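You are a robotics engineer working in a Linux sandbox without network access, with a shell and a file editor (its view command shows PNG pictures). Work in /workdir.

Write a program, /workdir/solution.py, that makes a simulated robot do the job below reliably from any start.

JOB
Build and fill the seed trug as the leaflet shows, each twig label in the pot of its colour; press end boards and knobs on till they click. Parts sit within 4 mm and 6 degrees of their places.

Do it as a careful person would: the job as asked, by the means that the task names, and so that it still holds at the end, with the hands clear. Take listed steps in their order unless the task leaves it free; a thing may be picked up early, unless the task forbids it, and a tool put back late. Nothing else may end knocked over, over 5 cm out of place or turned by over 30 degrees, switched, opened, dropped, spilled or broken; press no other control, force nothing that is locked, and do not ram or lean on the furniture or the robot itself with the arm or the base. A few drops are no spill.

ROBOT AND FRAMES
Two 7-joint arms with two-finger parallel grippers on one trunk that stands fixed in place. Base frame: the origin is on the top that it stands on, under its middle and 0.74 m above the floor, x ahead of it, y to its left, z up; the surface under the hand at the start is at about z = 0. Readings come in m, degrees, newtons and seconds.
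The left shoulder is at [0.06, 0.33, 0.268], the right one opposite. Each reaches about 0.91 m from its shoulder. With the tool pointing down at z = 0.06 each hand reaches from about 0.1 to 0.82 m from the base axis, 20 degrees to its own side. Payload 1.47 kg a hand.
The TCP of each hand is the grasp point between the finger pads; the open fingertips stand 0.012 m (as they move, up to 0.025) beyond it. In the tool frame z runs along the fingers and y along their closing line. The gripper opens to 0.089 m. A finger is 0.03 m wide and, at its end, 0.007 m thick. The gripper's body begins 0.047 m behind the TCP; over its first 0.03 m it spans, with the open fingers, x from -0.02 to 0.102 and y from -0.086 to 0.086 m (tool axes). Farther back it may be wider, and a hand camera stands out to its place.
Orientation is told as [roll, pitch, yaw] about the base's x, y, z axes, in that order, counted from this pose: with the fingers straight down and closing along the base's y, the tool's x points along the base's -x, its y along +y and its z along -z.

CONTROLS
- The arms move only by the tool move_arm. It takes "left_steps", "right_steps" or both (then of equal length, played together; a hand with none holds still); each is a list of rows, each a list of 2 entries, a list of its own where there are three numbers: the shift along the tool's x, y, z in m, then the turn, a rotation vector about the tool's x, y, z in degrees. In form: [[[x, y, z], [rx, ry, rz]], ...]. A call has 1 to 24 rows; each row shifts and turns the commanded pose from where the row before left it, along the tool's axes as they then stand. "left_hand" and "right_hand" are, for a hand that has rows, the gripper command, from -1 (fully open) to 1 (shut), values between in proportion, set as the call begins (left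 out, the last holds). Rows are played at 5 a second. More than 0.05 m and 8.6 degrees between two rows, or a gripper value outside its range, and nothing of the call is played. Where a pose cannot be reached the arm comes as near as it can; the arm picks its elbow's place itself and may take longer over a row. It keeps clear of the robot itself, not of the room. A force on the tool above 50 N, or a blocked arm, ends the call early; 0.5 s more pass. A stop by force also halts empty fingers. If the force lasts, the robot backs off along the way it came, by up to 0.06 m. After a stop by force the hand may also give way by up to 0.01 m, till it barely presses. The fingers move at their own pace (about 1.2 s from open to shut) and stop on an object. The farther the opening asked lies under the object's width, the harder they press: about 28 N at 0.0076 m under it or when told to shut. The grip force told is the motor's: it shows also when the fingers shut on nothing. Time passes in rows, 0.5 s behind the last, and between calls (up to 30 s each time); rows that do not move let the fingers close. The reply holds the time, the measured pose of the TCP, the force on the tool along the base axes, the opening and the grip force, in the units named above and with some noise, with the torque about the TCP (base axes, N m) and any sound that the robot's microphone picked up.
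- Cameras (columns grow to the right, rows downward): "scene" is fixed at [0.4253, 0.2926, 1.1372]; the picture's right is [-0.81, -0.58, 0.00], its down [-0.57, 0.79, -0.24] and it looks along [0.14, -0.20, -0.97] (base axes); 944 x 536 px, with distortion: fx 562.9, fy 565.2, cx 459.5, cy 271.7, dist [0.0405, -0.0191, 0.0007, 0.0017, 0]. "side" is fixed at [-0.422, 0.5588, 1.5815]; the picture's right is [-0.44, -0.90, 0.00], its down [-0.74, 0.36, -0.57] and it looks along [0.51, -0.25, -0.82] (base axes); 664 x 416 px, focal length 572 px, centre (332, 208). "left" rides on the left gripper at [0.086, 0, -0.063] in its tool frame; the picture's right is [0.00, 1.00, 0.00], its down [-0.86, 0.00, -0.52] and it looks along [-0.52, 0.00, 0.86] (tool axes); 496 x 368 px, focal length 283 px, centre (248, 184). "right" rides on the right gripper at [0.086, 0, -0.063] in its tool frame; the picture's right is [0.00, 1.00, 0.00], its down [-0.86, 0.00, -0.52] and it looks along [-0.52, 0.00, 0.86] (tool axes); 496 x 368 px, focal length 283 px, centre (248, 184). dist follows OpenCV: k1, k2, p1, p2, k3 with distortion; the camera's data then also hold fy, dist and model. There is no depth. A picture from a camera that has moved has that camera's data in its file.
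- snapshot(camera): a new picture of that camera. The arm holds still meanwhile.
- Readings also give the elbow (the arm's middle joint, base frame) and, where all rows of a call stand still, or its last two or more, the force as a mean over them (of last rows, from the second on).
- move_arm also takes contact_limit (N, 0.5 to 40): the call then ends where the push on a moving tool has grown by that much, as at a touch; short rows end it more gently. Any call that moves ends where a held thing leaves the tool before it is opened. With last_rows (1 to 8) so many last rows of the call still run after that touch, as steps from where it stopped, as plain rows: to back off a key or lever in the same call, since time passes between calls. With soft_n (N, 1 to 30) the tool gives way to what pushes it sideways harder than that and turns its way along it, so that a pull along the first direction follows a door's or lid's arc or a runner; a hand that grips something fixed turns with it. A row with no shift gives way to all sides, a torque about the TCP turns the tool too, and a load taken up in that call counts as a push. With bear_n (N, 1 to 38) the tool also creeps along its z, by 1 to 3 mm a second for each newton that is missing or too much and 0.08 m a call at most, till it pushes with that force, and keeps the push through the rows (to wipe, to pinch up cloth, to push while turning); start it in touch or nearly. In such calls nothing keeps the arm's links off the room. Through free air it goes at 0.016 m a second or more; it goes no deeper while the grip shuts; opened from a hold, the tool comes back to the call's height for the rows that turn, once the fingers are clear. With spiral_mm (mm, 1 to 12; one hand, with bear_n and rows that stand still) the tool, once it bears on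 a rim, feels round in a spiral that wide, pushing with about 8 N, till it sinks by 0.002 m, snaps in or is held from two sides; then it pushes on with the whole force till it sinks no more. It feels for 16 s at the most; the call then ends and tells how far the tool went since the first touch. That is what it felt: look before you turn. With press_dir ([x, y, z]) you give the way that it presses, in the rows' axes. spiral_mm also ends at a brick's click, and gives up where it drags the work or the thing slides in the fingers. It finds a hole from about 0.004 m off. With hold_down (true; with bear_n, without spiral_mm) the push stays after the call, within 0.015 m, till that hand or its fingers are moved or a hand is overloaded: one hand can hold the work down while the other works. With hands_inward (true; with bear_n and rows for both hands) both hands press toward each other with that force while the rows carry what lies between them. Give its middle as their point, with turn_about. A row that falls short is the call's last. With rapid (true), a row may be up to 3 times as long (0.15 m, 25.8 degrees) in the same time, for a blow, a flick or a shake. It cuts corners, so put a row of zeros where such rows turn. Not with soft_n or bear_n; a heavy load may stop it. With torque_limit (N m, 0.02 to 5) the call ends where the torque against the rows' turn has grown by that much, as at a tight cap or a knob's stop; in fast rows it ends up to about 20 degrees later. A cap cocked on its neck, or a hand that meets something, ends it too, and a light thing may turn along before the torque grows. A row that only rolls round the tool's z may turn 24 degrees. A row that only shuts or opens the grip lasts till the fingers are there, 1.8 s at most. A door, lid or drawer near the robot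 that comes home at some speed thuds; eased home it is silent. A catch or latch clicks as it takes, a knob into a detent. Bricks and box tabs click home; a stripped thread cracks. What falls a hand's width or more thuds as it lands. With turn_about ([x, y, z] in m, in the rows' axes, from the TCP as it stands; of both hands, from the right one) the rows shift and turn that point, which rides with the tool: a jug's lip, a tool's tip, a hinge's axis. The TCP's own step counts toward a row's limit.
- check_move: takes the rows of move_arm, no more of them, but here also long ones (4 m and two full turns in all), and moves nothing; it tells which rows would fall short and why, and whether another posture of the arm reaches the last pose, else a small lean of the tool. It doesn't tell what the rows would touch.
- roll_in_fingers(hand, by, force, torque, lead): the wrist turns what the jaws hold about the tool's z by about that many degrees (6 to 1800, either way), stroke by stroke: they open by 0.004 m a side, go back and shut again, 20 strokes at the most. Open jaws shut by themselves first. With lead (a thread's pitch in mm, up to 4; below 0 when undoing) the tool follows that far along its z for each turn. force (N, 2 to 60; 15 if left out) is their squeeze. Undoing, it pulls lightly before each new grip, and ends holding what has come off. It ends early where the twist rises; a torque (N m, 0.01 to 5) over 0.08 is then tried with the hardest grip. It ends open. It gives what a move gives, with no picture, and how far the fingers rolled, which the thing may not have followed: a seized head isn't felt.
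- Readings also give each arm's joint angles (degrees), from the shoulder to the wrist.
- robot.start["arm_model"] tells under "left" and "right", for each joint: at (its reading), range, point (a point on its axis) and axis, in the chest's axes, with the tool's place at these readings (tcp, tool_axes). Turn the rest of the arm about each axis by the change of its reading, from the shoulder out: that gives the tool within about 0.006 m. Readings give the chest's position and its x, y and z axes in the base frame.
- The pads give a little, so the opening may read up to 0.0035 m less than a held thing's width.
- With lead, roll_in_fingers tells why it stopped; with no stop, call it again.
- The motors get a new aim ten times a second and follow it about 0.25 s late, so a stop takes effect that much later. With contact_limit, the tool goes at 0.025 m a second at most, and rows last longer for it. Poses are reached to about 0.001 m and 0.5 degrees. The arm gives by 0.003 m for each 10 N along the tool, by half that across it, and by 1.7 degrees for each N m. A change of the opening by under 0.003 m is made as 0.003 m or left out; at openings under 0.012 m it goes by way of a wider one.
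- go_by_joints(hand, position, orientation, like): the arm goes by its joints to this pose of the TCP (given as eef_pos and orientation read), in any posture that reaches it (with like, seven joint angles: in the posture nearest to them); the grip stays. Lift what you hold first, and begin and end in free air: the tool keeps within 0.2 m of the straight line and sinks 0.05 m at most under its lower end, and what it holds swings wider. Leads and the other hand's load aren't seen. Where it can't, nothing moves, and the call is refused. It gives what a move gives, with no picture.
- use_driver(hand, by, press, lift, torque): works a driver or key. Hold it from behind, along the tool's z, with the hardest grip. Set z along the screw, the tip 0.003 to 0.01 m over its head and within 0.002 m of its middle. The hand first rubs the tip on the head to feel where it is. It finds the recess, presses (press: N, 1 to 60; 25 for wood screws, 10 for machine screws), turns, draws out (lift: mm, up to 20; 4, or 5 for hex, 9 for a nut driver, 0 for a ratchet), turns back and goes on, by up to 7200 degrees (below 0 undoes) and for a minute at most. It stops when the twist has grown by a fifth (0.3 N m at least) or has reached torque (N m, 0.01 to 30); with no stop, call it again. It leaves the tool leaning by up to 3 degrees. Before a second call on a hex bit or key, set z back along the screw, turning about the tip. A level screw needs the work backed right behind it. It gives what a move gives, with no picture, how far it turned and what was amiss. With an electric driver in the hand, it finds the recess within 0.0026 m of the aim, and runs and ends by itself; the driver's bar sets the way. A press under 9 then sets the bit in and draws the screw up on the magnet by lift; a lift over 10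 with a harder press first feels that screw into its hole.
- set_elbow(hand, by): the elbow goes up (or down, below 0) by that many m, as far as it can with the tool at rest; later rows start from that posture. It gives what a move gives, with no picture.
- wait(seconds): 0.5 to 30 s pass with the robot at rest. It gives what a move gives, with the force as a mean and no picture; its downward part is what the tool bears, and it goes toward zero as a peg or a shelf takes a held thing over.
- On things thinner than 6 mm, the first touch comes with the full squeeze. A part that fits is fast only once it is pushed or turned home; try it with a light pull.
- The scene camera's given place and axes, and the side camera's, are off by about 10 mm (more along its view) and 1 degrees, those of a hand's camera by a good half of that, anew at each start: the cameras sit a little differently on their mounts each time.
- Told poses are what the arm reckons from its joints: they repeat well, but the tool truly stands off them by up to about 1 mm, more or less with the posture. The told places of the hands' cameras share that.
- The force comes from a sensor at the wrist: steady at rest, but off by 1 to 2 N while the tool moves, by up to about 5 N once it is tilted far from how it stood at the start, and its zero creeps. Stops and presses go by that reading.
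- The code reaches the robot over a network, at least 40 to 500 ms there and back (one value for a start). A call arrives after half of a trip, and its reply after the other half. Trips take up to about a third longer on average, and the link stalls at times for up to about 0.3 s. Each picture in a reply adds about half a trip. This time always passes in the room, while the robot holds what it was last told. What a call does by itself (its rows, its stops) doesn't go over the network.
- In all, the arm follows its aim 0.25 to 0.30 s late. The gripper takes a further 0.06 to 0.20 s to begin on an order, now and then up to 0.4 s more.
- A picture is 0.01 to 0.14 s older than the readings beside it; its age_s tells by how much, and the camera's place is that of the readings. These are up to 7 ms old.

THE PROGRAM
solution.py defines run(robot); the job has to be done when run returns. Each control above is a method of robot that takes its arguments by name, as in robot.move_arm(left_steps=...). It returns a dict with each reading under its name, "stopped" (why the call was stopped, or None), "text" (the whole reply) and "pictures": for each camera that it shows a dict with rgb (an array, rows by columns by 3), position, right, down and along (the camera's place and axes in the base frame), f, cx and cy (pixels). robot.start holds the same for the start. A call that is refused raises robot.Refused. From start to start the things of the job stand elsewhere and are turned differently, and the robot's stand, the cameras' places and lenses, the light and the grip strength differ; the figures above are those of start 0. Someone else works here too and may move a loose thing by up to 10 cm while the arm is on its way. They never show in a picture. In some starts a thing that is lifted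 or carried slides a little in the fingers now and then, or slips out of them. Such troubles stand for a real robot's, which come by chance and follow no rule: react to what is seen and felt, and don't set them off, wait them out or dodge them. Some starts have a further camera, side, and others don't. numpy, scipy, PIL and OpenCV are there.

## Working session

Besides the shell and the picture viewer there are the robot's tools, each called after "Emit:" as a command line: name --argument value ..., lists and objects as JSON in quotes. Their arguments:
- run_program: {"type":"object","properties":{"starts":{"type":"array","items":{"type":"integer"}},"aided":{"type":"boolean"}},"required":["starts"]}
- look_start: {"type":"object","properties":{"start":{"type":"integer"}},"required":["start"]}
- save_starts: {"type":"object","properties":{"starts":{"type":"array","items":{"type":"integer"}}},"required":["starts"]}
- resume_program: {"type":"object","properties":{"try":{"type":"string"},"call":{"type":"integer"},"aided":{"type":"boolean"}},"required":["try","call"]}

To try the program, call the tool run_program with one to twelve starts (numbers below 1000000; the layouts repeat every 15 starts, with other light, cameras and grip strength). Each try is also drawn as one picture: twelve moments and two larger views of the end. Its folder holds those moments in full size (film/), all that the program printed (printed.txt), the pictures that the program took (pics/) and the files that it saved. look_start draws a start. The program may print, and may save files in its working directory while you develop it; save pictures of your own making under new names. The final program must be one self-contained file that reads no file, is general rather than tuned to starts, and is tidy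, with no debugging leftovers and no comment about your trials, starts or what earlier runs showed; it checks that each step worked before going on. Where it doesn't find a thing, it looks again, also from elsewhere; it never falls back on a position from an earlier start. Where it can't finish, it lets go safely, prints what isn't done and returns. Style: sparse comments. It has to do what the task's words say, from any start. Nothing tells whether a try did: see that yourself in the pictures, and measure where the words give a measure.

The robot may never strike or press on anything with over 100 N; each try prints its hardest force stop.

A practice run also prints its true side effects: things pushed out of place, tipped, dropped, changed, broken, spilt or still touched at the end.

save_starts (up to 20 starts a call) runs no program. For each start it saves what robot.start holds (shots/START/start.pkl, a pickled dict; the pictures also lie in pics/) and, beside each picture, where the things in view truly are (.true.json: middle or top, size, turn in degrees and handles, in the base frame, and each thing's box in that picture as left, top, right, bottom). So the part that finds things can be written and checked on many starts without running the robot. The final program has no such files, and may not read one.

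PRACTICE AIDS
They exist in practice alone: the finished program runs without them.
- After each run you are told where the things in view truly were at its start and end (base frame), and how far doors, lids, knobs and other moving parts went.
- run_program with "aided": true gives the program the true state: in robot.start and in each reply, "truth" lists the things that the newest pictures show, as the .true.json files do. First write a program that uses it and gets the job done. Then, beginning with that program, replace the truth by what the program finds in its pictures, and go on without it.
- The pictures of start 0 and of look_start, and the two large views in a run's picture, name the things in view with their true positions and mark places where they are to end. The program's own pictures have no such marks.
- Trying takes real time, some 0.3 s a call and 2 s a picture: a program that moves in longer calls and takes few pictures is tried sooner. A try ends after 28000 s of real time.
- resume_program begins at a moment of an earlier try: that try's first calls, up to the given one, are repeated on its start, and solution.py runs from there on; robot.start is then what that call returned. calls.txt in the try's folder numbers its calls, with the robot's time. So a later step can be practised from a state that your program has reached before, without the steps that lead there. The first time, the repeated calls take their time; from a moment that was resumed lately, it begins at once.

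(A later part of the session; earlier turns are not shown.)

```bash
cd /workdir && cat src/50_hand.py
```

```text
# ---------------------------------------------------------------- moving

STILL = [[0.0, 0.0, 0.0], [0.0, 0.0, 0.0]]
ROW_SHIFT, ROW_TURN = 0.04, 8.0
SLIDING = np.array([1, 0, 1, 0, 1, 0])


class Slipped(Trouble):
    """What a hand held has left it."""


class Barred(Trouble):
    """An arm cannot get to where it was sent."""


def eased(rows):
    """Fractions along a stretch that would take this many rows at full speed, with a soft start and end."""
    steps = np.arange(int(np.ceil(rows + 1.2)))
    speed = np.minimum(1, (np.minimum(steps, steps[::-1]) + 0.6) / 1.8)
    return np.cumsum(speed) / speed.sum()


def straight(start, goal, step):
    way = untwist(inverse(start) @ goal)
    rows = max(apart(start, goal) / step, angle_between(start, goal) / ROW_TURN * ROW_SHIFT / 2 / step)
    return [start @ twist(way * part) for part in eased(rows)]


def room(boxes, poses, obstacles, most=0.05):
    """For each pose, the gap between the boxes there and the obstacles or the table."""
    poses = np.reshape(poses, (-1, 4, 4))
    if not len(poses):
        return np.zeros(0)
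    there = boxes.at(poses)
    return np.minimum(there.gaps(obstacles, most), there.bottom()).reshape(len(poses), -1).min(1)


class Hand:
    """One arm with its gripper and camera."""

    def __init__(self, bench, name):
        self.bench, self.name, self.camera = bench, name, Camera()
        self.arm = Arm(bench.state["arm_model"][name], bench.state["chest position"])
        self.held, self.grasp, self.grip, self.held_width = None, None, None, 0.0
        side = np.sign(self.arm.shoulder[1])
        self.parked = np.array([self.arm.sign * side * 75.0, -25, 0, 111, 0, 94, 0])

    def reading(self, key):
        return np.array(self.bench.state[f"{self.name}_{key}"], float)

    @property
    def other(self):
        return next(hand for hand in self.bench.hands if hand is not self)

    @property
    def pose(self):
        pose = shift(*self.reading("eef_pos"))
        pose[:3, :3] = Rotation.from_euler("xyz", self.reading("orientation"), degrees=True).as_matrix()
        return pose @ FINGERS_DOWN

    @property
    def joints(self):
        return self.reading("joint angles")

    @property
    def opening(self):
        return float(self.reading("grip_width"))

    def body(self, joints=None):
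        pose = self.pose if joints is None else self.arm.tool(joints)
        links = self.arm.links(self.joints if joints is None else joints)
        return join([*links, self.arm.column, hand_boxes(self.opening).at(pose)])

    def body_to_stay(self):
        """Its body where it stands if it holds something, else where it would wait."""
        return self.body(None if self.held else self.parked)

    def tool_boxes(self):
        boxes = hand_boxes(self.opening)
        if self.held:
            sunk = inverse(self.pose) @ raised(self.held.pose, -0.02)
            boxes += self.held.shape.boxes.at([self.grip, sunk])
        return boxes

    def take(self, thing, grasp):
        thing.rest_on(None)
        self.held, self.grasp, self.held_width = thing, grasp, self.opening
        self.grip = inverse(self.pose) @ thing.pose
        self.square_grip()

    def square_grip(self):
        """The flat pads leave a part only a slide along them and a turn about their closing line."""
        self.grip = twist(untwist(self.grip @ self.grasp.pose) * SLIDING) @ inverse(self.grasp.pose)
        self.held.move(self.pose @ self.grip)

    def find_slide(self, views):
        """Searches the views for how the held part has slid in the fingers."""
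        steps = np.array([0.004, 0, 0.004, 0, 0.07, 0])
        pads = self.pose @ shift(z=0.012)
        turned = [pads @ turn("y", 4 * k) @ inverse(self.grasp.pose @ shift(z=0.012)) for k in range(-10, 11)]
        slides = np.array(list(itertools.product(range(-7, 8), [0], range(-2, 13)))) * steps[:3] @ pads[:3, :3].T

        def spread(some, scale):
            return pads @ twist(CHANCE.normal(size=(len(some), 6)) * steps * scale * 0.6) @ inverse(pads) @ some

        masks = {view: view.free_of(view.body) for view in views}
        self.held.move(best_pose(masks, self.held.whole(), np.array(turned), slides, spread)[0])

    def call(self, method, **arguments):
        try:
            self.bench.state = getattr(self.bench.robot, method)(**arguments)
        except self.bench.robot.Refused as refusal:
            raise Barred(f"the {self.name} arm refused a move: {refusal}") from None
        for hand in self.bench.hands:
            hand.mind_load()
        return self.bench.state["stopped"]

    def mind_load(self):
        if self.held:
            self.held.move(self.pose @ self.grip)
            if self.opening < self.held_width - 0.004:
                thing, self.held = self.held, None
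                raise Slipped(f"the {thing} slipped out of the {self.name} hand")

    def play(self, rows, opening=None, **options):
        if opening is not None:
            options[f"{self.name}_hand"] = float(np.clip(1 - 2 * opening / FULL_OPENING, -1, 1))
        return self.call("move_arm", **{f"{self.name}_steps": rows}, **options)

    def rows_through(self, poses):
        steps = [untwist(inverse(a) @ b) for a, b in zip([self.pose, *poses], poses)]
        return [[step[:3].tolist(), np.degrees(step[3:]).tolist()] for step in steps]

    def follow(self, poses, **options):
        """Leads the tool through the poses; returns why it stopped early, if it did."""
        for part in np.array_split(poses, -(-len(poses) // 22)):
            stopped = self.play(self.rows_through(part) + [STILL] * 2, **options)
            if stopped:
                return stopped
        return None

    def glide(self, goal, step=0.015, **options):
        return self.follow(straight(self.pose, goal, step), **options)

    def is_at(self, goal, within=0.003):
        return apart(self.pose, goal) < within and angle_between(self.pose, goal) < within * 600

    def arrive(self, goal, within=0.002):
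        """Takes up what is left of the way to the goal."""
        for _ in range(2):
            if self.is_at(goal, within) or not self.is_at(goal, 0.025) or self.glide(goal, contact_limit=4):
                break
        if not self.is_at(goal):
            raise Barred(f"the {self.name} arm fell short")

    def bear(self, force, **options):
        """Presses straight down with this force."""
        self.play([STILL] * 6, bear_n=force, press_dir=(-UP @ self.pose[:3, :3]).tolist(), **options)

    def set_opening(self, opening):
        if abs(opening - self.opening) > 0.002:
            self.play([STILL], opening)

    def arm_room(self, postures, obstacles, most=0.05):
        count = len(postures)
        gaps = [np.minimum(link.gaps(obstacles, most), link.bottom()).reshape(count, -1).min(1)
                for link in self.arm.links(postures)[1:]]
        return np.min(gaps, 0)

    def robot_room(self, postures, tool, other):
        """The gap between this arm with its tool and the rest of the robot, at each posture."""
        poses = self.arm.tool(postures)
        own = tool.at(poses).gaps(MAST + other + self.arm.column, 0.06).reshape(len(poses), -1).min(1)
        return np.minimum(own, self.arm_room(postures, MAST + other, 0.06) + 0.01)

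    def lifted(self, near):
        """Postures above this one, drawn in or out where the arm's reach asks for it."""
        pose = self.arm.tool(near)[0]
        outward = unit((pose[:3, 3] - self.arm.shoulder) * [1, 1, 0])
        pulls = (0, -0.03, -0.07, -0.12, -0.2, -0.3, 0.05, 0.12)
        postures = [near]
        for height in (0.04, 0.09, 0.16, 0.24, 0.34):
            joints, fine = self.arm.solve([shift(*(outward * pull + UP * height)) @ pose for pull in pulls])
            fine &= abs(joints[:, 6] - near[6]) < 90
            postures += list(joints[fine][:1])
        return postures

    def between(self, start, goal):
        """Postures close together on the joints' direct way."""
        poses = self.arm.tool(np.linspace(start, goal, 7))
        pace = max(apart(a, b) + angle_between(a, b) / 400 for a, b in zip(poses, poses[1:]))
        return np.linspace(start, goal, 3 + int(6 * pace / 0.02))

    def ways(self, start, goal):
        """Lists of postures to go by, from the most direct to ever wider detours."""
        ups, downs = self.lifted(start), self.lifted(goal)
        pairs = [(ups[i], downs[j]) for i, j in sorted(itertools.product(range(len(ups)), range(len(downs))), key=sum)]
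        yield from pairs
        for up, down in pairs:
            yield up, *[np.r_[end[0], self.parked[1:6], end[6]] for end in (up, down)], down
        for up, down in pairs[:12] * 5:
            middle = up + (down - up) * CHANCE.random(7) + CHANCE.normal(size=7) * [20, 15, 0, 20, 10, 15, 30]
            joints, fine = self.arm.solve(self.arm.tool(middle))
            if fine[0] and abs(joints[0] - middle).max() < 40:
                yield up, joints[0], down

    def route(self, goal):
        """Postures to go by on a free way to the goal posture, or None."""
        start = self.joints
        tool, obstacles, other = self.tool_boxes(), self.bench.obstacles(self.held), self.other.body()
        ends = self.arm.tool([start, goal])
        end_room, end_height = room(tool, ends, obstacles), room(tool, ends, Boxes(), 1.0)
        end_arm = self.arm_room(np.array([start, goal]), obstacles)
        end_robot = self.robot_room(np.array([start, goal]), tool, other)
        verdicts = {}

        def free(a, b, berth):
            key = (a.tobytes(), b.tobytes(), berth)
            if key not in verdicts:
                postures = self.between(a, b)
                poses = self.arm.tool(postures)
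                away = (np.linalg.norm(poses[:, None, :3, 3] - ends[:, :3, 3], axis=2)
                        + 0.06 * np.linalg.norm(poses[:, None, :3, :3] - ends[:, :3, :3], axis=(2, 3)))

                def wanted(most, at_ends, growth):
                    """The gap asked for grows from what there is at either end."""
                    return np.minimum(most, (at_ends - 0.003 + growth * np.maximum(away - 0.04, 0)).min(1))

                verdicts[key] = ((room(tool, poses, Boxes(), 1.0) > wanted(0.07, end_height, 0.4)).all()
                                 and (room(tool, poses, obstacles) > wanted(berth, end_room, 0.25)).all()
                                 and (self.arm_room(postures, obstacles) > wanted(berth, end_arm, 0.1)).all()
                                 and (self.robot_room(postures, tool, other) > wanted(0.03, end_robot, 0.1)).all())
            return verdicts[key]

        for berth, tries in ((0.045, 20), (self.bench.berth, None)):
            for way in itertools.islice(self.ways(start, goal), tries):
                legs = list(zip([start, *way], [*way, goal]))
                if all(free(*leg, berth) for leg in (legs[0], legs[-1], *legs[1:-1])):
                    return [*way, goal]
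        return None

    def repose(self, joints):
        """Goes to a posture by the joints, which keeps the elbow up."""
        pose = self.arm.tool(joints)[0] @ inverse(FINGERS_DOWN)
        return self.call("go_by_joints", hand=self.name, position=pose[:3, 3].tolist(), like=joints.tolist(),
                         orientation=Rotation.from_matrix(pose[:3, :3]).as_euler("xyz", degrees=True).tolist())

    def swing(self, goal):
        """Takes the joints' direct way to a posture, in stretches that are nearly straight."""
        postures = self.between(self.joints, goal)
        poses = self.arm.tool(postures)
        points = poses[:, :3, 3]
        bulge = np.linalg.norm(np.cross(points - points[0], unit(points[-1] - points[0])), axis=1).max()
        if bulge > 0.13 or points[:, 2].min() < points[[0, -1], 2].min() - 0.03:
            self.swing(postures.mean(0))
            self.swing(goal)
        elif abs(goal - self.joints).max() > 12 or not self.is_at(poses[-1]):
            try:
                stopped = self.repose(goal)
            except Barred:
                stopped = self.follow(poses[1:])
            if stopped:
                raise Trouble(f"the {self.name} arm was stopped on its way: {stopped}")

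    def go(self, joints):
        """Goes to a posture by a free way; the other arm makes room if it has to."""
        blocked = self.robot_room(joints[None], self.tool_boxes(), self.other.body())[0] < 0.02
        way = None if blocked else self.route(joints)
        if way is None and joints is not self.parked and not self.other.held and not self.other.is_parked():
            self.other.park()
            blocked = True
        if way is None and blocked:
            way = self.route(joints)
        if way is None:
            raise Barred(f"no free way for the {self.name} arm")
        for posture in way:
            self.swing(posture)

    def travel(self, goal):
        joints, fine = self.arm.solve(goal)
        if not fine[0]:
            raise Barred(f"out of the {self.name} arm's reach")
        self.go(joints[0])
        self.arrive(goal)

    def is_parked(self):
        return self.is_at(self.arm.tool(self.parked)[0], 0.02)

    def park(self):
        if not self.is_parked():
            self.go(self.parked)
```

```bash
cd /workdir && cat src/60_bench.py
```

```text
# ---------------------------------------------------------------- knowing where things are

NEEDED = {FLOOR: 1, LEAFLET: 1, PLATE: 1, END_RACK: 1, SLAT_RACK: 1, HANDLE: 1, HOLDER: 1, POT: 6, KNOB: 2}
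TALL = {LEAFLET: 265, END_RACK: 155, HOLDER: 95}


def nearest_turn(pose, shape, like):
    """Of the poses at which the shape looks the same, the one turned least from `like`."""
    rest = pose[:3, :3].T @ like[:3, :3]
    yaw = np.degrees(np.arctan2(rest[1, 0] - rest[0, 1], rest[0, 0] + rest[1, 1]))
    return pose @ turn("z", shape.repeat * round(yaw / shape.repeat) if shape.repeat else yaw)


def camera_poses(target, distances, heights):
    """Tool poses from all round that have the target a little above the middle of the hand camera's picture."""
    return np.array([flat(*target, bearing) @ turn("y", 270 - height) @ turn("z", roll)
                     @ shift(z=-distance) @ turn("x", -9) @ inverse(LENS)
                     for bearing in range(0, 360, 15) for height in heights for roll in (90, -90)
                     for distance in distances])


class Bench:
    """The table with all that is on it, the cameras and the hands."""

    def __init__(self, robot):
        self.robot, self.state = robot, robot.start
        self.hands = [Hand(self, name) for name in HANDS]
        self.scene = Camera()
        self.things = []
        self.berth = 0.045
        self.table = None

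    def all_of(self, shape):
        return [thing for thing in self.things if thing.shape is shape]

    def taken(self, *but):
        return join([thing.boxes() for thing in self.things if thing not in but])

    def obstacles(self, *but):
        """The room that things take, and all the room that one not yet found might take."""
        heights = [TALL.get(shape, 50) for shape in self.missing()]
        return self.taken(*but) + (block(*np.ravel(TABLE) / MM, 0, max(heights)) if heights else Boxes())

    def body(self):
        return join([MAST, *[hand.body() for hand in self.hands]])

    def picture(self, hand=None):
        name = hand.name if hand else "scene"
        picture = self.robot.snapshot(camera=name)["pictures"][name]
        if not hand:
            return View(picture, self.scene, self.body().grown(0.01))
        return View(picture, hand.camera, join([MAST, hand.arm.column, hand.other.body(),
                                                finger_boxes(hand.opening).at(hand.pose)]).grown(1.2 * MM))

    def viewpoints(self, hand, points, distances, heights, merit, others, but):
        """Tool poses from which the hand's camera sees the points, as (merit, hand, pose), the best first."""
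        poses = camera_poses((points.min(0) + points.max(0)) / 2, distances, heights)
        poses = np.concatenate([poses, [hand.pose]])
        joints, fine = hand.arm.solve(poses)
        tool, obstacles = hand.tool_boxes(), self.obstacles(hand.held)
        fine &= joints[:, 3] > 45
        fine[fine] = room(tool, poses[fine], obstacles) >= self.berth
        poses, joints = poses[fine], joints[fine]
        if not len(poses):
            return []
        elbow_room = hand.robot_room(joints, tool, others)
        fine = (hand.arm_room(joints, obstacles) >= self.berth) & (elbow_room > 0.035)
        lenses = poses @ LENS
        seen = (points - lenses[:, None, :3, 3]) @ lenses[:, :3, :3]
        across, down = seen[..., 0] / seen[..., 2], seen[..., 1] / seen[..., 2]
        framed = (seen[..., 2] > 0.05) & (abs(across) < 0.8) & (down > -0.58) & (down < 0.55)
        framed &= (down < 0.12) | (abs(across) < 0.33)
        worth = framed * (0.2 / np.maximum(seen[..., 2], 0.15)) ** 0.5
        way = abs(joints - hand.joints).max(1)
        bonus = merit(lenses) * (1 - way / 1200) * np.where(way < 25, 1.1, 1.0) * (0.7 + 5 * elbow_room)
        hiding = solids([thing for thing in self.things if thing not in but]) + others + MAST
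        likely = [k for k in np.argsort(-worth.mean(1) * bonus) if fine[k]][:150]
        scores = {k: (worth[k] * ~hiding.hide(lenses[k, :3, 3], points)).mean() * bonus[k] for k in likely}
        chosen = []
        for k in sorted(scores, key=lambda k: -scores[k]):
            if scores[k] > 0.02 and all(abs(joints[k] - joints[other]).max() > 35 for other in chosen):
                chosen.append(k)
        return [(scores[k], hand, poses[k]) for k in chosen[:5]]

    def go_to_look(self, viewpoints):
        """Brings a hand to the best of the viewpoints that it can get to; returns that hand, or None."""
        for _, hand, pose in sorted(viewpoints, key=lambda viewpoint: -viewpoint[0]):
            try:
                hand.set_opening(FULL_OPENING)
                hand.travel(pose)
                return hand
            except Barred:
                continue
        return None

    def look_at(self, points, distances=(0.24, 0.32, 0.42), heights=(45, 60, 75), merit=lambda lenses: 1.0,
                hands=None, but=()):
        """A picture of the points by the free hand that sees them best."""
        hand = self.go_to_look([
            viewpoint for hand in hands or self.hands if not hand.held
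            for viewpoint in self.viewpoints(hand, points, distances, heights, merit, hand.other.body_to_stay(), but)])
        if not hand:
            raise Barred("no place to look from")
        return self.picture(hand)

    def sweep(self, order):
        """Pictures of one patch of the table after another, from above and then from lower down."""
        patch = grid((-0.12, 0.13), (-0.12, 0.13), 0.04) + 0.02 * UP
        for heights in ((65, 80, 90), (40, 55)):
            for points in sorted((centre + patch for centre in grid((0.15, 0.9), (-0.25, 0.26), 0.24)), key=order):
                with contextlib.suppress(Barred):
                    yield self.look_at(points, (0.3, 0.38, 0.48), heights)

    def place_by_sight(self, thing, views, slack=RESTING):
        """Fits a thing and its load to the views: True if they bear it out, False if not, None if it hardly shows."""
        before = thing.pose
        if support(views, thing.with_load(), self.things)[1] < 12:
            return None
        fit(views, {thing: slack}, self.things, (6, 4, 2.5, 1.5))
        if support(views, thing.with_load(), self.things)[0] > 0.5:
            return True
        thing.move(before)
        return False

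    def find_again(self, thing, views, near=True):
        """Searches the views for a thing that no longer stands where it did."""
        before = thing.pose
        covered = self.taken(*thing.with_load())
        rest = turn("z", -yaw_of(before)) @ shift(*-before[:2, 3]) @ before
        for view in views:
            pose, score = view.find(thing.whole(), rest, covered, before[:3, 3] if near else None)
            if score > 0.5:
                thing.move(nearest_turn(pose, thing.shape, before))
                if self.place_by_sight(thing, views):
                    return True
                thing.move(before)
        return False

    def notice(self, views):
        """Brings what is believed up to date with the views; returns the things that they bear out."""
        seen = []
        for thing in self.things:
            if not thing.carrier and all(hand.held is not thing for hand in self.hands):
                before, distance = thing.pose, min(apart(view.pose, thing.pose) for view in views)
                there = self.place_by_sight(thing, views, NUDGED)
                if there or (there is False and self.find_again(thing, views)):
                    seen += thing.with_load()
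                    if distance > thing.seen_from + 0.05 and apart(before, thing.pose) < 0.005:
                        thing.move(before)
                    else:
                        thing.seen_from = distance
        for thing in seen:
            if thing.shape in PAINTED:
                thing.tints += [tint for view in views for tint in view.tint(thing, solids(self.things, thing))]
        return seen

    def take_stock(self, view, shapes=NEEDED):
        """Adds the things that are still missing and show in the view."""
        for shape in shapes:
            while shape in self.missing():
                rest = shift(z=PLATE_STAND if shape is PLATE else 0)
                thing = Thing(shape, rest)
                for part, place in STOCK.get(shape, []):
                    Thing(part, place, thing)
                pose, score = view.find(thing.whole(), rest, self.taken().grown(2 * MM))
                if score < (0.72 if shape.radius < 0.05 or shape is HANDLE else 0.5):
                    break
                thing.move(pose)
                self.things += thing.with_load()

    def missing(self):
        return [shape for shape, count in NEEDED.items() if len(self.all_of(shape)) < count]

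    def forget(self, thing):
        self.things = [other for other in self.things if other not in thing.with_load()]

    def make_sure_of(self, shape):
        """Finds a large thing anew with a hand's camera, first where it is believed to be."""
        guesses = self.all_of(shape)
        for guess in guesses:
            self.forget(guess)

        def looks():
            for guess in guesses:
                front = guess.pose[:3, :3] @ (LEAFLET_FACE[:3, 2] if shape is LEAFLET else UP)
                with contextlib.suppress(Barred):
                    yield self.look_at(outline_points(guess), (0.38, 0.46, 0.54), (45, 60, 75),
                                       lambda lenses: ramp(-lenses[:, :3, 2] @ front, 0.4, 0.9))
            yield from self.sweep(lambda points: abs(points[:, 0].mean() - 0.5))

        for view in looks():
            self.take_stock(view, [shape])
            if self.all_of(shape):
                return
        raise Trouble(f"the {shape.name} was not found")

    def register(self, view, anchor):
        """Nudges a view whose camera is not yet set right till the anchor shows where it is believed to be."""
        pose, score = view.find(anchor.shape, np.eye(4), Boxes(), anchor.pose[:3, 3], 0.05)
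        if score > 0.6:
            change = anchor.pose @ inverse(nearest_turn(pose, anchor.shape, anchor.pose))
            view.nudge = view.nudge @ inverse(view.pose) @ change @ view.pose
        return score > 0.6

    def calibrate(self, overview):
        """Sets the cameras right on their mounts by looking at the floor from several sides."""
        floor = self.all_of(FLOOR)[0]
        views = []
        for hand in self.hands:
            own = []

            def novelty(lenses):
                likeness = [np.einsum("nij,ij->n", lenses[:, :3, :3], view.told[:3, :3]) for view in own]
                return 3.2 - np.max(likeness, 0).clip(0.3) if own else 1.0

            for _ in range(3):
                own.append(self.look_at(outline_points(floor), (0.27, 0.34, 0.42), (50, 65, 80), novelty, [hand], [floor]))
            views += own
        views = [view for view in [*views, overview] if self.register(view, floor)]
        cameras = [hand.camera for hand in self.hands]
        fit(views, {floor: RESTING * 2}, [floor], (8, 8, 6, 6, 4, 4, 3, 2, 1.5), cameras + [self.scene])
        good = [view for view in views if support([view], [floor], [floor])[0] > 0.55
                and abs(untwist(view.nudge) / POSTURE).max() < 5]
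        return views if all(sum(view.camera is camera for view in good) == 3 for camera in cameras) else None

    def adjust(self, views):
        """Refines the cameras' mounts and all places together."""
        fit(views, {thing: RESTING for thing in self.things if not thing.carrier}, self.things, (6, 6, 4, 3, 2, 1.5),
            [hand.camera for hand in self.hands] + [self.scene])

    def survey(self):
        """Finds every part, first in the scene camera's picture and then with the hands' cameras."""
        for hand in self.hands:
            hand.glide(raised(hand.pose, max(0.4 - hand.pose[2, 3], 0.01)), 0.03)
            hand.repose(hand.parked)
        overview = self.picture()
        self.take_stock(overview)
        self.make_sure_of(LEAFLET)
        for attempt in range(3):
            if attempt or not self.all_of(FLOOR):
                self.make_sure_of(FLOOR)
            views = self.calibrate(overview)
            if views:
                break
            for hand in self.hands:
                hand.park()
            overview = self.picture()
        else:
            raise Trouble("the cameras could not be set right on the floor")
        self.things = self.all_of(FLOOR) + self.all_of(LEAFLET)
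        for view in reversed(views):
            self.take_stock(view)
        self.adjust(views)
        self.berth = 0.02
        self.table = overview.table_top()
        seen = [thing for view in views[:-1] for thing in self.notice([view])]

        def well_seen(points):
            hiding = solids(self.things)
            return np.any([view.frames(points, 15) & ~(hiding + view.body).hide(view.eye, points) for view in views], 0)

        sweep = self.sweep(lambda points: well_seen(points).mean())
        for _ in range(50):
            unseen = [thing for thing in self.things if thing not in seen or (thing.shape in PAINTED and not thing.tints)]
            if unseen:
                thing = unseen[0].carrier or unseen[0]
                view = self.look_at(outline_points(*thing.with_load()), but=thing.with_load())
                seen += self.notice([view])
                if thing not in seen:
                    self.forget(thing)
            elif self.missing():
                view = next(sweep, None)
                if not view:
                    break
                seen += self.notice([view])
            else:
                self.adjust(views)
                return self.name_colours()
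            self.take_stock(view)
            views.append(view)
        raise Trouble("not found: " + ", ".join(shape.name for shape in self.missing()))

    def name_colours(self):
        for shape in PAINTED:
            things = self.all_of(shape)
            tints = [np.average([t[1:] for t in thing.tints], 0, [t[0] for t in thing.tints]) for thing in things]
            misses = np.linalg.norm(np.array(tints)[:, None] - list(PAINTS.values()), axis=2)
            for k, paint in zip(*linear_sum_assignment(misses ** 2)):
                things[k].colour = list(PAINTS)[paint]


def outline_points(*things):
    return np.concatenate([apply(thing.pose, thing.shape.edges["point"][:90 // len(things)]) for thing in things])
```

```bash
cd /workdir && cat src/70_grips.py src/80_job.py
```

```text
# ---------------------------------------------------------------- choosing a grip

HEIGHTS = np.array([0, 0.008, 0.02, 0.035, 0.05, 0.07, 0.095, 0.125, 0.16])
TILTS = (0, 10, -10, 20, -20, 30, -30, 40, -40, 50, -50, 60, -60)


class Grasp:
    """A way to hold a part: the tool's pose in the part's frame, and the openings (given in mm) round it."""

    def __init__(self, point, pad, width, tilt, cost=0.0, yaw=0.0, spare=16.0):
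        self.width, self.wide, self.loose = width * MM, (width + spare) * MM, (width + 9) * MM
        self.pose = (flat(*np.multiply(point, MM), yaw) @ FINGERS_DOWN @ turn("y", tilt)
                     @ shift(z=pad * MM - tip_reach(self.width)))
        self.cost = cost + abs(tilt) / 20


def off_table(height, pad, tilt):
    return max(height, 1.8 + pad * np.cos(np.radians(tilt)) + 15.3 * abs(np.sin(np.radians(tilt))))


GRASPS = {
    END: [Grasp((0, 0, z), 10, 10, tilt, (z - 87) / 20) for z in (87, 93, 99) for tilt in TILTS[:9]],
    SLAT: [Grasp((x, 0, 25), 9, 8, tilt, abs(x) / 30) for x in (0, 25, -25, 50, -50, 75, -75) for tilt in TILTS[:9]],
    PLATE: [Grasp((x, y, z), 0, width, tilt, cost + (z + 4) / 3, yaw, 34)
            for x, y, yaw, width, cost in ((0, 0, 0, 29, 0), (66, 0, 0, 29, 1.5), (-66, 0, 0, 29, 1.5),
                                           *[(x, y, 90, 25, 1.5) for x in (33, -33) for y in (35, -35)])
            for z in (-4, -1.5, 1) for tilt in (0, 8, -8, 15, -15, 20, -20) if z < 0 or not tilt],
    HANDLE: [Grasp((x, 0, off_table(0, 5, tilt)), 5, 22, tilt, abs(x) / 30, spare=20)
             for x in (0, 25, -25, 50, -50, 75, -75) for tilt in TILTS[:9]],
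    POT: [Grasp((0, 0, 43), 6, 46.5, tilt) for tilt in TILTS],
    LABEL: [Grasp((0, 0, 78), 9, 9, tilt, spare=15) for tilt in TILTS],
    KNOB: [Grasp((0, 0, off_table(10, 6, tilt)), 6, 19.5, tilt, spare=20) for tilt in TILTS[:9]],
}
RISE = {END: 0.095, SLAT: 0.07, PLATE: 0.07, HANDLE: 0.05, POT: 0.07, LABEL: 0.07, KNOB: 0.05}


def alike(pose, shape):
    return np.array([pose @ turn("z", yaw) for yaw in range(0, 360, shape.repeat or 15)])


class Stand:
    """A tool pose at which a part is taken or left, with the pose straight above it from which the tool comes."""

    def __init__(self, part, tool, above, joints, cost):
        self.part, self.tool, self.above, self.joints, self.cost = part, tool, above, joints, cost


def stands(hand, shape, poses, grasp, opening, obstacles, tool_in_part=None):
    """The part's poses at which the hand can come down from above with this grasp."""
    tool_in_part = grasp.pose if tool_in_part is None else tool_in_part
    poses = poses[hand.arm.solve(poses @ tool_in_part)[1]]
    if not len(poses):
        return []
    tools = np.array([shift(z=height) for height in HEIGHTS]) @ (poses @ tool_in_part)[:, None]
    opened, carried = hand_boxes(opening), shape.boxes.at(inverse(tool_in_part))
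    fingers = opened + finger_boxes(grasp.width)
    gaps = fingers.at(tools).gaps(obstacles, 0.015).reshape(len(poses), len(HEIGHTS), -1).min(2)
    found = []
    for pose, column, gap in zip(poses, tools, gaps):
        if gap[:4].min() < 0.0012 or fingers.at(column[0]).bottom().min() < 0.0005:
            continue
        joints, fine = hand.arm.solve(column)
        fine &= (gap > 0.0012) & (abs(joints[:, 6] - joints[0, 6]) < 90)
        fine &= hand.arm_room(joints, obstacles) > 0.015
        fine &= hand.robot_room(joints, opened, hand.other.body(hand.other.parked)) > 0.012
        clear = (HEIGHTS >= RISE[shape]) & (gap > 0.012) & (room(carried, column, obstacles, 0.015) > 0.01)
        tops = np.nonzero(clear & np.logical_and.accumulate(fine))[0]
        if len(tops):
            tight = 3 * ramp(gap[:tops[0] + 1].min(), 0.007, 0.001)
            strain = ramp(joints[:tops[0] + 1, 3].min(), 60, 25) + 0.5 * ramp(abs(joints[0, 6]), 130, 170)
            found.append(Stand(pose, column[0], column[tops[0]], joints[0], tight + strain))
    return found


class Plan:
    def __init__(self, hand, grasp, take, leave):
        self.hand, self.grasp, self.take, self.leave = hand, grasp, take, leave
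        turning = abs(take.joints - leave.joints).max() + abs(take.joints - hand.joints).max()
        self.cost = grasp.cost + take.cost + leave.cost + turning / 400


def best_plan(bench, thing, goal, hands=None):
    """The best hand and grasp to bring the thing to the goal, or None."""
    obstacles, best = bench.obstacles(thing), None
    for grasp in sorted(GRASPS[thing.shape], key=lambda grasp: grasp.cost):
        if best and grasp.cost > best.cost - 0.4:
            break
        for hand in hands or bench.hands:
            takes = stands(hand, thing.shape, alike(thing.pose, thing.shape), grasp, grasp.wide, obstacles)
            leaves = takes and stands(hand, thing.shape, alike(goal, thing.shape), grasp, grasp.loose, obstacles)
            plans = [Plan(hand, grasp, take, leave) for take in takes for leave in leaves]
            best = min(plans + [best] * bool(best), key=lambda plan: plan.cost, default=None)
    return best


# ---------------------------------------------------------------- the job

GATES = {END: [0.019], SLAT: [0.042], PLATE: [0.125, 0.026], POT: [0.032], LABEL: [0.043], HANDLE: [0.028],
         KNOB: [0.016]}
SEATED = {END: 0.004, SLAT: 0.003, PLATE: 0.003, POT: 0.005, LABEL: 0.004, HANDLE: 0.003, KNOB: 0.005}
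CLICKING = (END, KNOB)


class Place:
    """Where a part is to go: a seat in the frame of what will carry it."""

    def __init__(self, shape, carrier, seat, colour=""):
        self.shape, self.carrier, self.seat, self.colour = shape, carrier, seat, colour
        self.thing = None

    @property
    def pose(self):
        return self.carrier.pose @ self.seat if self.carrier else self.seat


def leaflet_steps(floor):
    return [*[Place(END, floor, flat(x, 0, 0.014, 90)) for x in (-0.105, 0.105)],
            *[Place(SLAT, floor, shift(0, y, 0.0155)) for y in (0.0702, -0.0702)],
            Place(PLATE, floor, shift(z=0.032)),
            *[Place(shape, floor, shift(x * MM, y * MM, z), colour)
              for shape, z in ((POT, 0.014), (LABEL, 0.024)) for colour, (x, y) in POT_PLACES.items()],
            Place(HANDLE, floor, shift(z=0.126)),
            *[Place(KNOB, floor, shift(x, 0, 0.138)) for x in (-0.105, 0.105)]]


class Job:
    def __init__(self, robot):
        self.bench = Bench(robot)
        self.steps = []

    def prepare(self):
        """Surveys the table; the trug's back is the side that faces the leaflet, or away from the robot."""
        bench = self.bench
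        bench.survey()
        floor = bench.all_of(FLOOR)[0]
        back = bench.all_of(LEAFLET)[0].pose[:3, 1] + [1, 0, 0]
        if floor.pose[:3, 1] @ back < 0:
            floor.move(floor.pose @ turn("z", 180))
        self.steps = leaflet_steps(floor)

    def pick(self, things, place):
        """Takes up the handiest of the things; returns the hand."""
        bench = self.bench
        for _ in range(5):
            plans = {thing: best_plan(bench, thing, place.pose) for thing in things}
            thing = min(things, key=lambda thing: plans[thing].cost if plans[thing] else np.inf)
            plan, believed = plans[thing], thing.pose
            if not plan:
                raise Trouble(f"no way to take the {thing}")
            hand = plan.hand
            hand.set_opening(plan.grasp.wide)
            hand.travel(plan.take.above)
            view = bench.picture(hand)
            bench.notice([view])
            if not bench.place_by_sight(thing, [view], NUDGED):
                raise Trouble(f"the {thing} is not where it was")
            if apart(thing.pose, believed) < 0.006:
                break
        thing.move(nearest_turn(thing.pose, thing.shape, plan.take.part))
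        tool = thing.pose @ plan.grasp.pose
        rise = plan.take.above[2, 3] - plan.take.tool[2, 3]
        way = straight(hand.pose, raised(tool, rise * 0.85), 0.01) + straight(raised(tool, rise * 0.85), tool, 0.005)
        if hand.follow(way, contact_limit=7):
            raise Trouble(f"the fingers met something by the {thing}")
        hand.arrive(tool, 0.0013)
        hand.set_opening(0.0)
        if abs(hand.opening - plan.grasp.width + MM) > 0.004:
            raise Trouble(f"the fingers missed the {thing}")
        hand.take(thing, plan.grasp)
        if hand.follow(straight(hand.pose, raised(hand.pose, rise), 0.01)):
            raise Trouble(f"the {thing} is stuck")
        return hand

    def stand_for(self, hand, place):
        """Where the hand has to be to leave its part at the place, as it holds it now."""
        thing = hand.held
        options = stands(hand, thing.shape, alike(place.pose, thing.shape), hand.grasp, hand.grasp.loose,
                         self.bench.obstacles(thing), inverse(hand.grip))
        if not options:
            raise Trouble(f"the {thing} cannot be put in as it is held")
        return min(options, key=lambda stand: stand.cost + abs(stand.joints - hand.joints).max() / 400)

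    def post_watcher(self, hand, stand):
        """Brings the other hand's camera to where it sees the held part go in; True if there is such a place."""
        thing, bench = hand.held, self.bench
        poses = [raised(stand.part, height) for height in GATES[thing.shape]]
        points = np.concatenate([apply(pose, thing.shape.edges["point"][:60]) for pose in poses])
        others = hand.body() + hand.body(stand.joints)

        def broadside(lenses):
            sight = unit(lenses[:, :3, 3] - points.mean(0))
            return 0.4 + abs(sight @ stand.tool[:3, 1])

        return bool(bench.go_to_look(bench.viewpoints(hand.other, points, (0.17, 0.22, 0.28, 0.36), (20, 32, 45, 58),
                                                      broadside, others, [thing])))

    def sight_held(self, hand, place, watched):
        """Measures where the held part is against what is to carry it."""
        thing, bench = hand.held, self.bench
        views = [bench.picture(one) for one in [hand.other] * watched + [hand]]
        slack = {thing: GRIPPED, **({place.carrier: NUDGED} if place.carrier else {})}
        hand.square_grip()
        if place.carrier not in [None, *bench.notice(views)]:
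            raise Trouble(f"the {place.carrier} is not where it was")
        tries = []
        for search in (False, True):
            if search:
                hand.find_slide(views)
            fit(views, slack, bench.things, (6, 4, 2.5, 1.5), axes={thing: hand.pose})
            tries.append((support(views, [thing], bench.things)[0], thing.pose))
            if tries[-1][0] > 0.75:
                break
        share, pose = max(tries, key=lambda one: one[0])
        thing.move(pose)
        hand.grip = inverse(hand.pose) @ pose
        return views

    def tool_for(self, hand, place, height=0.0):
        thing = hand.held
        return nearest_turn(raised(place.pose, height), thing.shape, thing.pose) @ inverse(hand.grip)

    def line_up(self, hand, place, gate, watched):
        hand.glide(self.tool_for(hand, place, gate), 0.005, contact_limit=6)
        for _ in range(3):
            self.sight_held(hand, place, watched)
            goal = self.tool_for(hand, place, gate)
            off = apart(hand.pose, goal) + angle_between(hand.pose, goal) / 600
            if off > 0.0012:
                hand.glide(goal, 0.005, contact_limit=6)
            if off < 0.004:
                break

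    def height(self, hand, place):
        return hand.held.pose[2, 3] - place.pose[2, 3]

    def lower(self, hand, place, height, enough):
        """Lowers the held part to a height over its seat, feeling round for the way in if it catches."""
        for catches in range(3):
            step = 0.002 if self.height(hand, place) - height < 0.05 else 0.004
            goal = raised(hand.pose, height - self.height(hand, place)) if catches else self.tool_for(hand, place, height)
            hand.glide(goal, step, contact_limit=5)
            if self.height(hand, place) > enough and catches < 2:
                hand.bear(9, **({"spiral_mm": 3} if catches else {}))
            if self.height(hand, place) <= enough:
                return True
        return False

    def insert(self, hand, place, watched):
        gates = GATES[hand.held.shape]
        stages = [(gate, below, below + 0.004) for gate, below in zip(gates, gates[1:])]
        stages.append((gates[-1], -0.002 - 0.006 * (hand.held.shape is LABEL), SEATED[hand.held.shape]))
        for _ in range(3):
            for gate, below, enough in stages:
                if self.height(hand, place) > gate - 0.004:
                    self.line_up(hand, place, gate, watched)
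                if not self.lower(hand, place, below, enough):
                    break
            else:
                return
            hand.glide(raised(hand.pose, gate + 0.002 - self.height(hand, place)), 0.005)
        raise Trouble(f"the {hand.held} does not go in")

    def press(self, hand):
        """Bears down ever harder till there is a click."""
        for force in (12, 17, 23, 30, 38):
            hand.bear(force)
            if "snap" in self.bench.state["text"]:
                return True
        return False

    def put(self, hand, place):
        thing, bench = hand.held, self.bench
        stand = self.stand_for(hand, place)
        hand.travel(stand.above)
        watched = self.post_watcher(hand, stand)
        self.insert(hand, place, watched)
        goal = self.tool_for(hand, place)
        log('LEFT', dz(goal, hand.pose))
        if thing.shape in CLICKING:
            log('PRESSED', self.press(hand), dz(goal, hand.pose))
        self.sight_held(hand, place, watched)
        log('SEAT', dz(nearest_turn(place.pose, thing.shape, thing.pose), thing.pose))
        hand.held = None
        hand.set_opening(hand.grasp.loose)
        thing.rest_on(place.carrier)
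        thing.move(nearest_turn(place.pose, thing.shape, thing.pose))
        place.thing = thing
        hand.glide(raised(hand.pose, stand.above[2, 3] - stand.tool[2, 3]), 0.01)
        views = [bench.picture(one) for one in [hand.other] * watched + [hand]]
        before = thing.pose
        fit(views, {thing: np.array([.003, .003, .003, .05, .05, .05])}, bench.things, (6, 4, 2.5, 1.5))
        log('AFTER', thing, dz(before, thing.pose), support(views, [thing], bench.things))
        thing.move(before)

    def mount(self, place):
        done = [step.thing for step in self.steps]
        things = [thing for thing in self.bench.all_of(place.shape) if thing.colour == place.colour and thing not in done]
        self.put(self.pick(things, place), place)
```

```bash
cd /workdir && cat dev/00_log.py dev/exp.py lab.py build.sh brief.sh t_plan.py layouts.py
```

```text
# ======== development only
import time as _time, pickle as _pickle, traceback as _tb
_T0=_time.time()
def pz(p): return '(%.1f %.1f %.1f y%.1f l%.1f)'%(*(p[:3,3]*1e3),yaw_of(p),lean_of(p))
def dz(a,b):
    d=untwist(inverse(a)@b); return '[%.1f %.1f %.1f | %.1f %.1f %.1f]'%(*(d[:3]*1e3),*np.degrees(d[3:]))
_LOG=[]
def log(*a):
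    _LOG.append('%3d %s'%(Spy.calls,' '.join(map(str,a))))
    if len(_LOG)%20==0: flush()
def flush(): open('log.txt','w').write('\n'.join(_LOG)+'\n')
class Spy:
    calls=0; pics=[]
    def __init__(s,r): s.r=r; s.start=r.start; s.Refused=r.Refused
    def __getattr__(s,m):
        def f(**k):
            Spy.calls+=1
            try: o=getattr(s.r,m)(**k)
            except s.Refused as e: log('REFUSED',m,e); raise
            if m=='snapshot': return o
            h=k.get('hand') or ('left' if 'left_steps' in k else 'right')
            if m=='check_move': log('check',o['text']); return o
            extra=[l for l in o['text'].split('\n') if not l.startswith(('left_','right_','time','chest','left joints','right joints','stops so'))]
            log('  .',m[:4],h[0],len(k.get(h+'_steps',[])),' '.join(f'{a[:5]}={b:.2g}' for a,b in k.items() if isinstance(b,(int,float))),'t%.0f'%o['time'],
                (np.array(o[h+'_eef_pos'])*1e3).round(1).tolist(),'F',o[h+'_ft_force'],'w%.1f'%(o[h+'_grip_width']*1e3),'q',np.round(o[h+'_joint angles']).astype(int).tolist(),'miss%.0f'%abs(np.subtract(k['like'],o[h+'_joint angles'])).max() if 'like' in k else '',' | '.join(extra).replace('the force on the tool changed by as much as was asked; the commanded pose now lies on the row\'s line, as far along as the tool got','TOUCH')[:300])
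            return o
        return f
def _draw(view,things,S=2):
    im=cv2.resize((255*(view.rgb/255)**.75).astype(np.uint8),None,fx=S,fy=S,interpolation=cv2.INTER_CUBIC)
    for t in things:
        e,o=view.visible_edges(t,solids(things,t))
        for u,k in zip((view.project(e['point'])+.5)*S-.5,o):
            cv2.circle(im,(int(round(u[0])),int(round(u[1]))),1,(255,0,255) if k else (0,255,255),-1)
    return im
def _freeze(bench):
    return dict(things=[(t.shape.name,t.pose,t.colour,bench.things.index(t.carrier) if t.carrier in bench.things else -1,t.tints) for t in bench.things],
        cams={h.name:(h.camera.pose,h.camera.table) for h in bench.hands}|{'scene':(bench.scene.pose,bench.scene.table)},
        held={h.name:(bench.things.index(h.held),h.grip,h.held_width) for h in bench.hands if h.held},table=bench.table,berth=bench.berth,
        state={k:v for k,v in bench.state.items() if k not in('pictures','truth','text')})
def _thaw(bench,d):
    shapes={s.name:s for s in (FLOOR,END,SLAT,PLATE,HANDLE,POT,LABEL,KNOB,END_RACK,SLAT_RACK,HOLDER,LEAFLET)}
    bench.things=[Thing(shapes[n],p) for n,p,*_ in d['things']]
    for t,(n,p,c,k,ti) in zip(bench.things,d['things']):
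        t.colour,t.tints=c,list(ti)
        if k>=0: t.rest_on(bench.things[k])
    for h in bench.hands:
        h.camera.pose,h.camera.table=d['cams'][h.name]
        h.held=None
        if h.name in d['held']: k,h.grip,h.held_width=d['held'][h.name]; h.held=bench.things[k]
    bench.scene.pose,bench.scene.table=d['cams']['scene']; bench.table=d['table']; bench.berth=d['berth']
_SNAPS={}
_pic=Bench.picture
def _picture(self,hand=None):
    v=_pic(self,hand); v.call=Spy.calls; v.name=hand.name if hand else 'scene'
    _SNAPS[Spy.calls]=(v.name,_freeze(self)); log('PIC',v.name); return v
Bench.picture=_picture
def _wrap(cls,name,show):
    f=getattr(cls,name)
    def g(self,*a,**k):
        t=_time.process_time(); r=f(self,*a,**k); m=show(self,r,*a,**k)
        if m: log(name,m,'cpu%.1f'%(_time.process_time()-t))
        return r
    setattr(cls,name,g)
_wrap(Bench,'find_again',lambda s,r,t,*a,**k:f'{t} {r} {pz(t.pose)}')
_wrap(Bench,'take_stock',lambda s,r,*v:s.missing() and 'missing '+str([m.name for m in s.missing()]))
_wrap(Bench,'calibrate',lambda s,r,v:f'{bool(r)} '+' '.join(dz(np.eye(4),c.pose) for c in [h.camera for h in s.hands]+[s.scene])+' nudges '+' '.join(dz(np.eye(4),x.nudge) for x in r or []))
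_wrap(Hand,'route',lambda s,r,g:'NONE' if r is None else None)
def dump(bench):
    flush(); _pickle.dump((_SNAPS,_freeze(bench)),open('snaps.pkl','wb'))
    print('real %.0f s cpu %.0f s'%(_time.time()-_T0,_time.process_time()))
_wrap(Bench,'adjust',lambda s,r,v:' '.join(dz(np.eye(4),c.pose) for c in [h.camera for h in s.hands]+[s.scene])+' sup '+' '.join('%.2f'%support([x],s.things,s.things)[0] for x in v))
_wrap(Bench,'make_sure_of',lambda s,r,sh:f'{sh.name} {pz(s.all_of(sh)[0].pose)}')
_sh=Job.sight_held
def _sh2(s,hand,place,w):
    f=place.carrier.pose if place.carrier else None;v=_sh(s,hand,place,w);T=s.bench.things
    log('HELD',hand.held,'slide',dz(np.eye(4),hand.grip@hand.grasp.pose),'carrier',f is not None and dz(f,place.carrier.pose),'sup',[np.round(support([x],[hand.held],T),2).tolist() for x in v],f is not None and [np.round(support([x],place.carrier.with_load(),T),2).tolist() for x in v],'off',dz(s.tool_for(hand,place),hand.pose));return v
Job.sight_held=_sh2
_wrap(Job,'pick',lambda s,h,*a:f'{h.held} {h.name} tilt {180-lean_of(h.grasp.pose):.0f} {pz(h.held.pose)}')
_wrap(Job,'post_watcher',lambda s,r,*a:str(r))
def run(robot):
    j=Job(Spy(robot));b=j.bench
    try:
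        j.prepare(); _pickle.dump(_freeze(b),open('world.pkl','wb'))
        for st in j.steps:
            if st.shape in (HANDLE,KNOB) and not all(x.thing for x in j.steps[:2]): continue
            if st.shape is LABEL and not any(x.thing and x.colour==st.colour for x in j.steps): continue
            try: j.mount(st)
            except Trouble as e:
                log('TROUBLE',e); print(Spy.calls,e)
                if any(h.held for h in b.hands): break
                for h in b.hands: b.picture(h)
                for h in b.hands:
                    if h.opening<0.004: h.set_opening(0.03)
                    if h.pose[2,3]<0.2: h.glide(raised(h.pose,0.05))
        for h in b.hands: h.park()
        b.picture()
    except Exception: print(_tb.format_exc()[-600:])
    dump(b)
import sys,time,json,glob,pickle,os
exec(open('/workdir/main.py').read()); exec(open('/workdir/dev/00_log.py').read())
from PIL import Image
from tools import load_cam,sheet
ST0=pickle.load(open('/workdir/shots/0/start.pkl','rb'))
def body_of(st,q=None):
    out=[MAST]
    for h in HANDS:
        arm=Arm(st['arm_model'][h],st['chest position'])
        j=st[h+'_joint angles'] if q is None else q[h]
        out+=arm.links(j)+[arm.column,hand_boxes(FULL_OPENING).at(arm.tool(j))]
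    return join(out)
def draw(view,things,S=1.0,crop=None,gamma=0.75,body=False):
    im=cv2.resize((255*(view.rgb/255)**gamma).astype(np.uint8),None,fx=S,fy=S,interpolation=cv2.INTER_CUBIC)
    if body:
        m=cv2.resize(view.free_of(view.body),im.shape[1::-1],interpolation=cv2.INTER_NEAREST)
        im[cv2.morphologyEx(m,cv2.MORPH_GRADIENT,np.ones((2,2)))>0]=(255,255,0)
    for t in things:
        e,o=view.visible_edges(t,solids(things,t))
        for u,k in zip((view.project(e['point'])+.5)*S-.5,o):
            cv2.circle(im,(int(round(u[0])),int(round(u[1]))),int(S>=1.9),(255,0,255) if k else (0,255,255),-1)
    if crop: im=im[max(0,int(crop[1]*S)):int(crop[3]*S),max(0,int(crop[0]*S)):int(crop[2]*S)]
    return im
class Run:
    """Replays the pictures of a run offline."""
    class Refused(Exception): pass
    def __init__(s,name):
        s.dir=glob.glob(f'/workdir/runs/{name}*')[0]; s.snaps,s.final=pickle.load(open(s.dir+'/snaps.pkl','rb')); s.start=ST0
        s.files=sorted(f for f in glob.glob(s.dir+'/pics/*.png') if not os.path.basename(f).startswith('000'))
        s.files.sort(key=lambda f:int(os.path.basename(f).split('_')[0])); s.calls=sorted(s.snaps); s.bench=Bench(s)
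    def snapshot(s,camera): return {'pictures':{camera:load_cam(s.files[s.calls.index(s.call)])}}
    def view(s,call,world=None):
        s.call=call; name,d=s.snaps[call]; b=s.bench
        if world!='keep': _thaw(b,d if world is None else s.final if world=='final' else s.snaps[world][1])
        b.state=d['state']
        return _pic(b,next((h for h in b.hands if h.name==name),None))
def residuals(pairs,things,round_=False,reach=2.5):
    """pairs: (view,thing). Prints the median outward miss (mm) of each edge."""
    G={}
    for v,t in pairs:
        e,o=v.visible_edges(t,solids(things,t))
        if not len(e): continue
        px,n,w=v.match(e,o,reach); d=np.linalg.norm(e['point']-v.eye,axis=1)
        m=((px-v.project(e['point']))*n).sum(1)*d/v.lens[0,0]*1e3; l=placed(e,inverse(t.pose))
        for q,al,f,oo,mm,ww,dd in zip(l['point']*1e3,l['along'],l['faces'],o,m,w,d):
            if ww<.3 or dd>.4: continue
            if round_: key=('ring' if abs(al[2])<.01 else 'side',round(float(q[2]),1),round(float(np.hypot(*q[:2])),1),'out' if oo else 'in')
            else: key=tuple('*' if abs(a)>.1 else str(round(abs(x) if i<2 else x,1)) for i,(x,a) in enumerate(zip(q,al)))+('out' if oo else 'in',)
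            G.setdefault(key,[]).append(mm)
    for k in sorted(G):
        if len(G[k])>=10: print(k,len(G[k]),'%.2f ±%.2f'%(np.median(G[k]),1.5*np.median(abs(G[k]-np.median(G[k])))),end=' ; ')
    print()
__all__=[k for k in list(globals()) if not k.startswith('__')]
#!/bin/bash
cd /workdir; cat src/*.py > main.py; cat main.py $@ > solution.py; python3 -m py_compile solution.py
#!/bin/bash
grep -E " pick |LEFT|PRESSED|AFTER|TROUBLE|spira|heard|find_again|NONE|post_watcher False|left the|missing" runs/$1*/log.txt | sed -E 's/np.float64\(([0-9]\.[0-9]{0,2})[0-9]*\)/\1/; s/ cpu[0-9.]+//' | cut -c1-${2:-170}
from lab import *
Q={h:[-72.5,-25,-2,125,-.8,80,.9] for h in HANDS}
class R:
    start=dict(ST0)
for h in HANDS:
    R.start[h+'_joint angles']=Q[h]
def world(f):
    b=Bench(R);c='cache/'+f.split('/')[1]+'.pkl'
    if os.path.exists(c): _thaw(b,pickle.load(open(c,'rb')));return b
    v=View(load_cam(f),b.scene,body_of(ST0,Q).grown(.01));b.take_stock(v);b.table=v.table_top()
    os.makedirs('cache',exist_ok=True);pickle.dump(_freeze(b),open(c,'wb'));return b
if __name__=='__main__':
  for f in sorted(glob.glob('runs/00[78]_*/pics/007_scene.png'))[int(sys.argv[1]):int(sys.argv[2])]:
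    b=world(f);fl=b.all_of(FLOOR)[0];o=[];t0=time.time()
    for sh,seats in SEATS.items():
        o.append(sh.name[:5]+':')
        for t,seat in zip(b.all_of(sh),seats):
            p=best_plan(b,t,fl.pose@seat)
            o.append('--(%.2f,%.2f)'%tuple(t.pose[:2,3]) if p is None else '%s%.0f/%.1f'%(p.hand.name[0],180-lean_of(p.grasp.pose),p.cost))
            t.rest_on(fl);t.move(fl.pose@seat)
    print(f[9:16],[m.name for m in b.missing()],*o,'%.0fs'%(time.time()-t0))
from lab import *
NAMES={'trug floor':FLOOR,'side slat':SLAT,'pot plate':PLATE,'thumb pot':POT,'twig label':LABEL}
def truth(n):
    T=[]
    for f in glob.glob(f'shots/{n}/**/*.true.json',recursive=True):
        for t in json.load(open(f))['things']:
            if not any(t['name']==u['name'] and np.allclose(t['centre'],u['centre']) for u in T): T.append(t)
    return T
if __name__=='__main__':
    for n in range(15):
        T=truth(n); print(n,len(T),sorted({t['name'] for t in T if 'pot' not in t['name'] and 'label' not in t['name']}),sum('thumb' in t['name'] for t in T),sum('label' in t['name'] for t in T))
```

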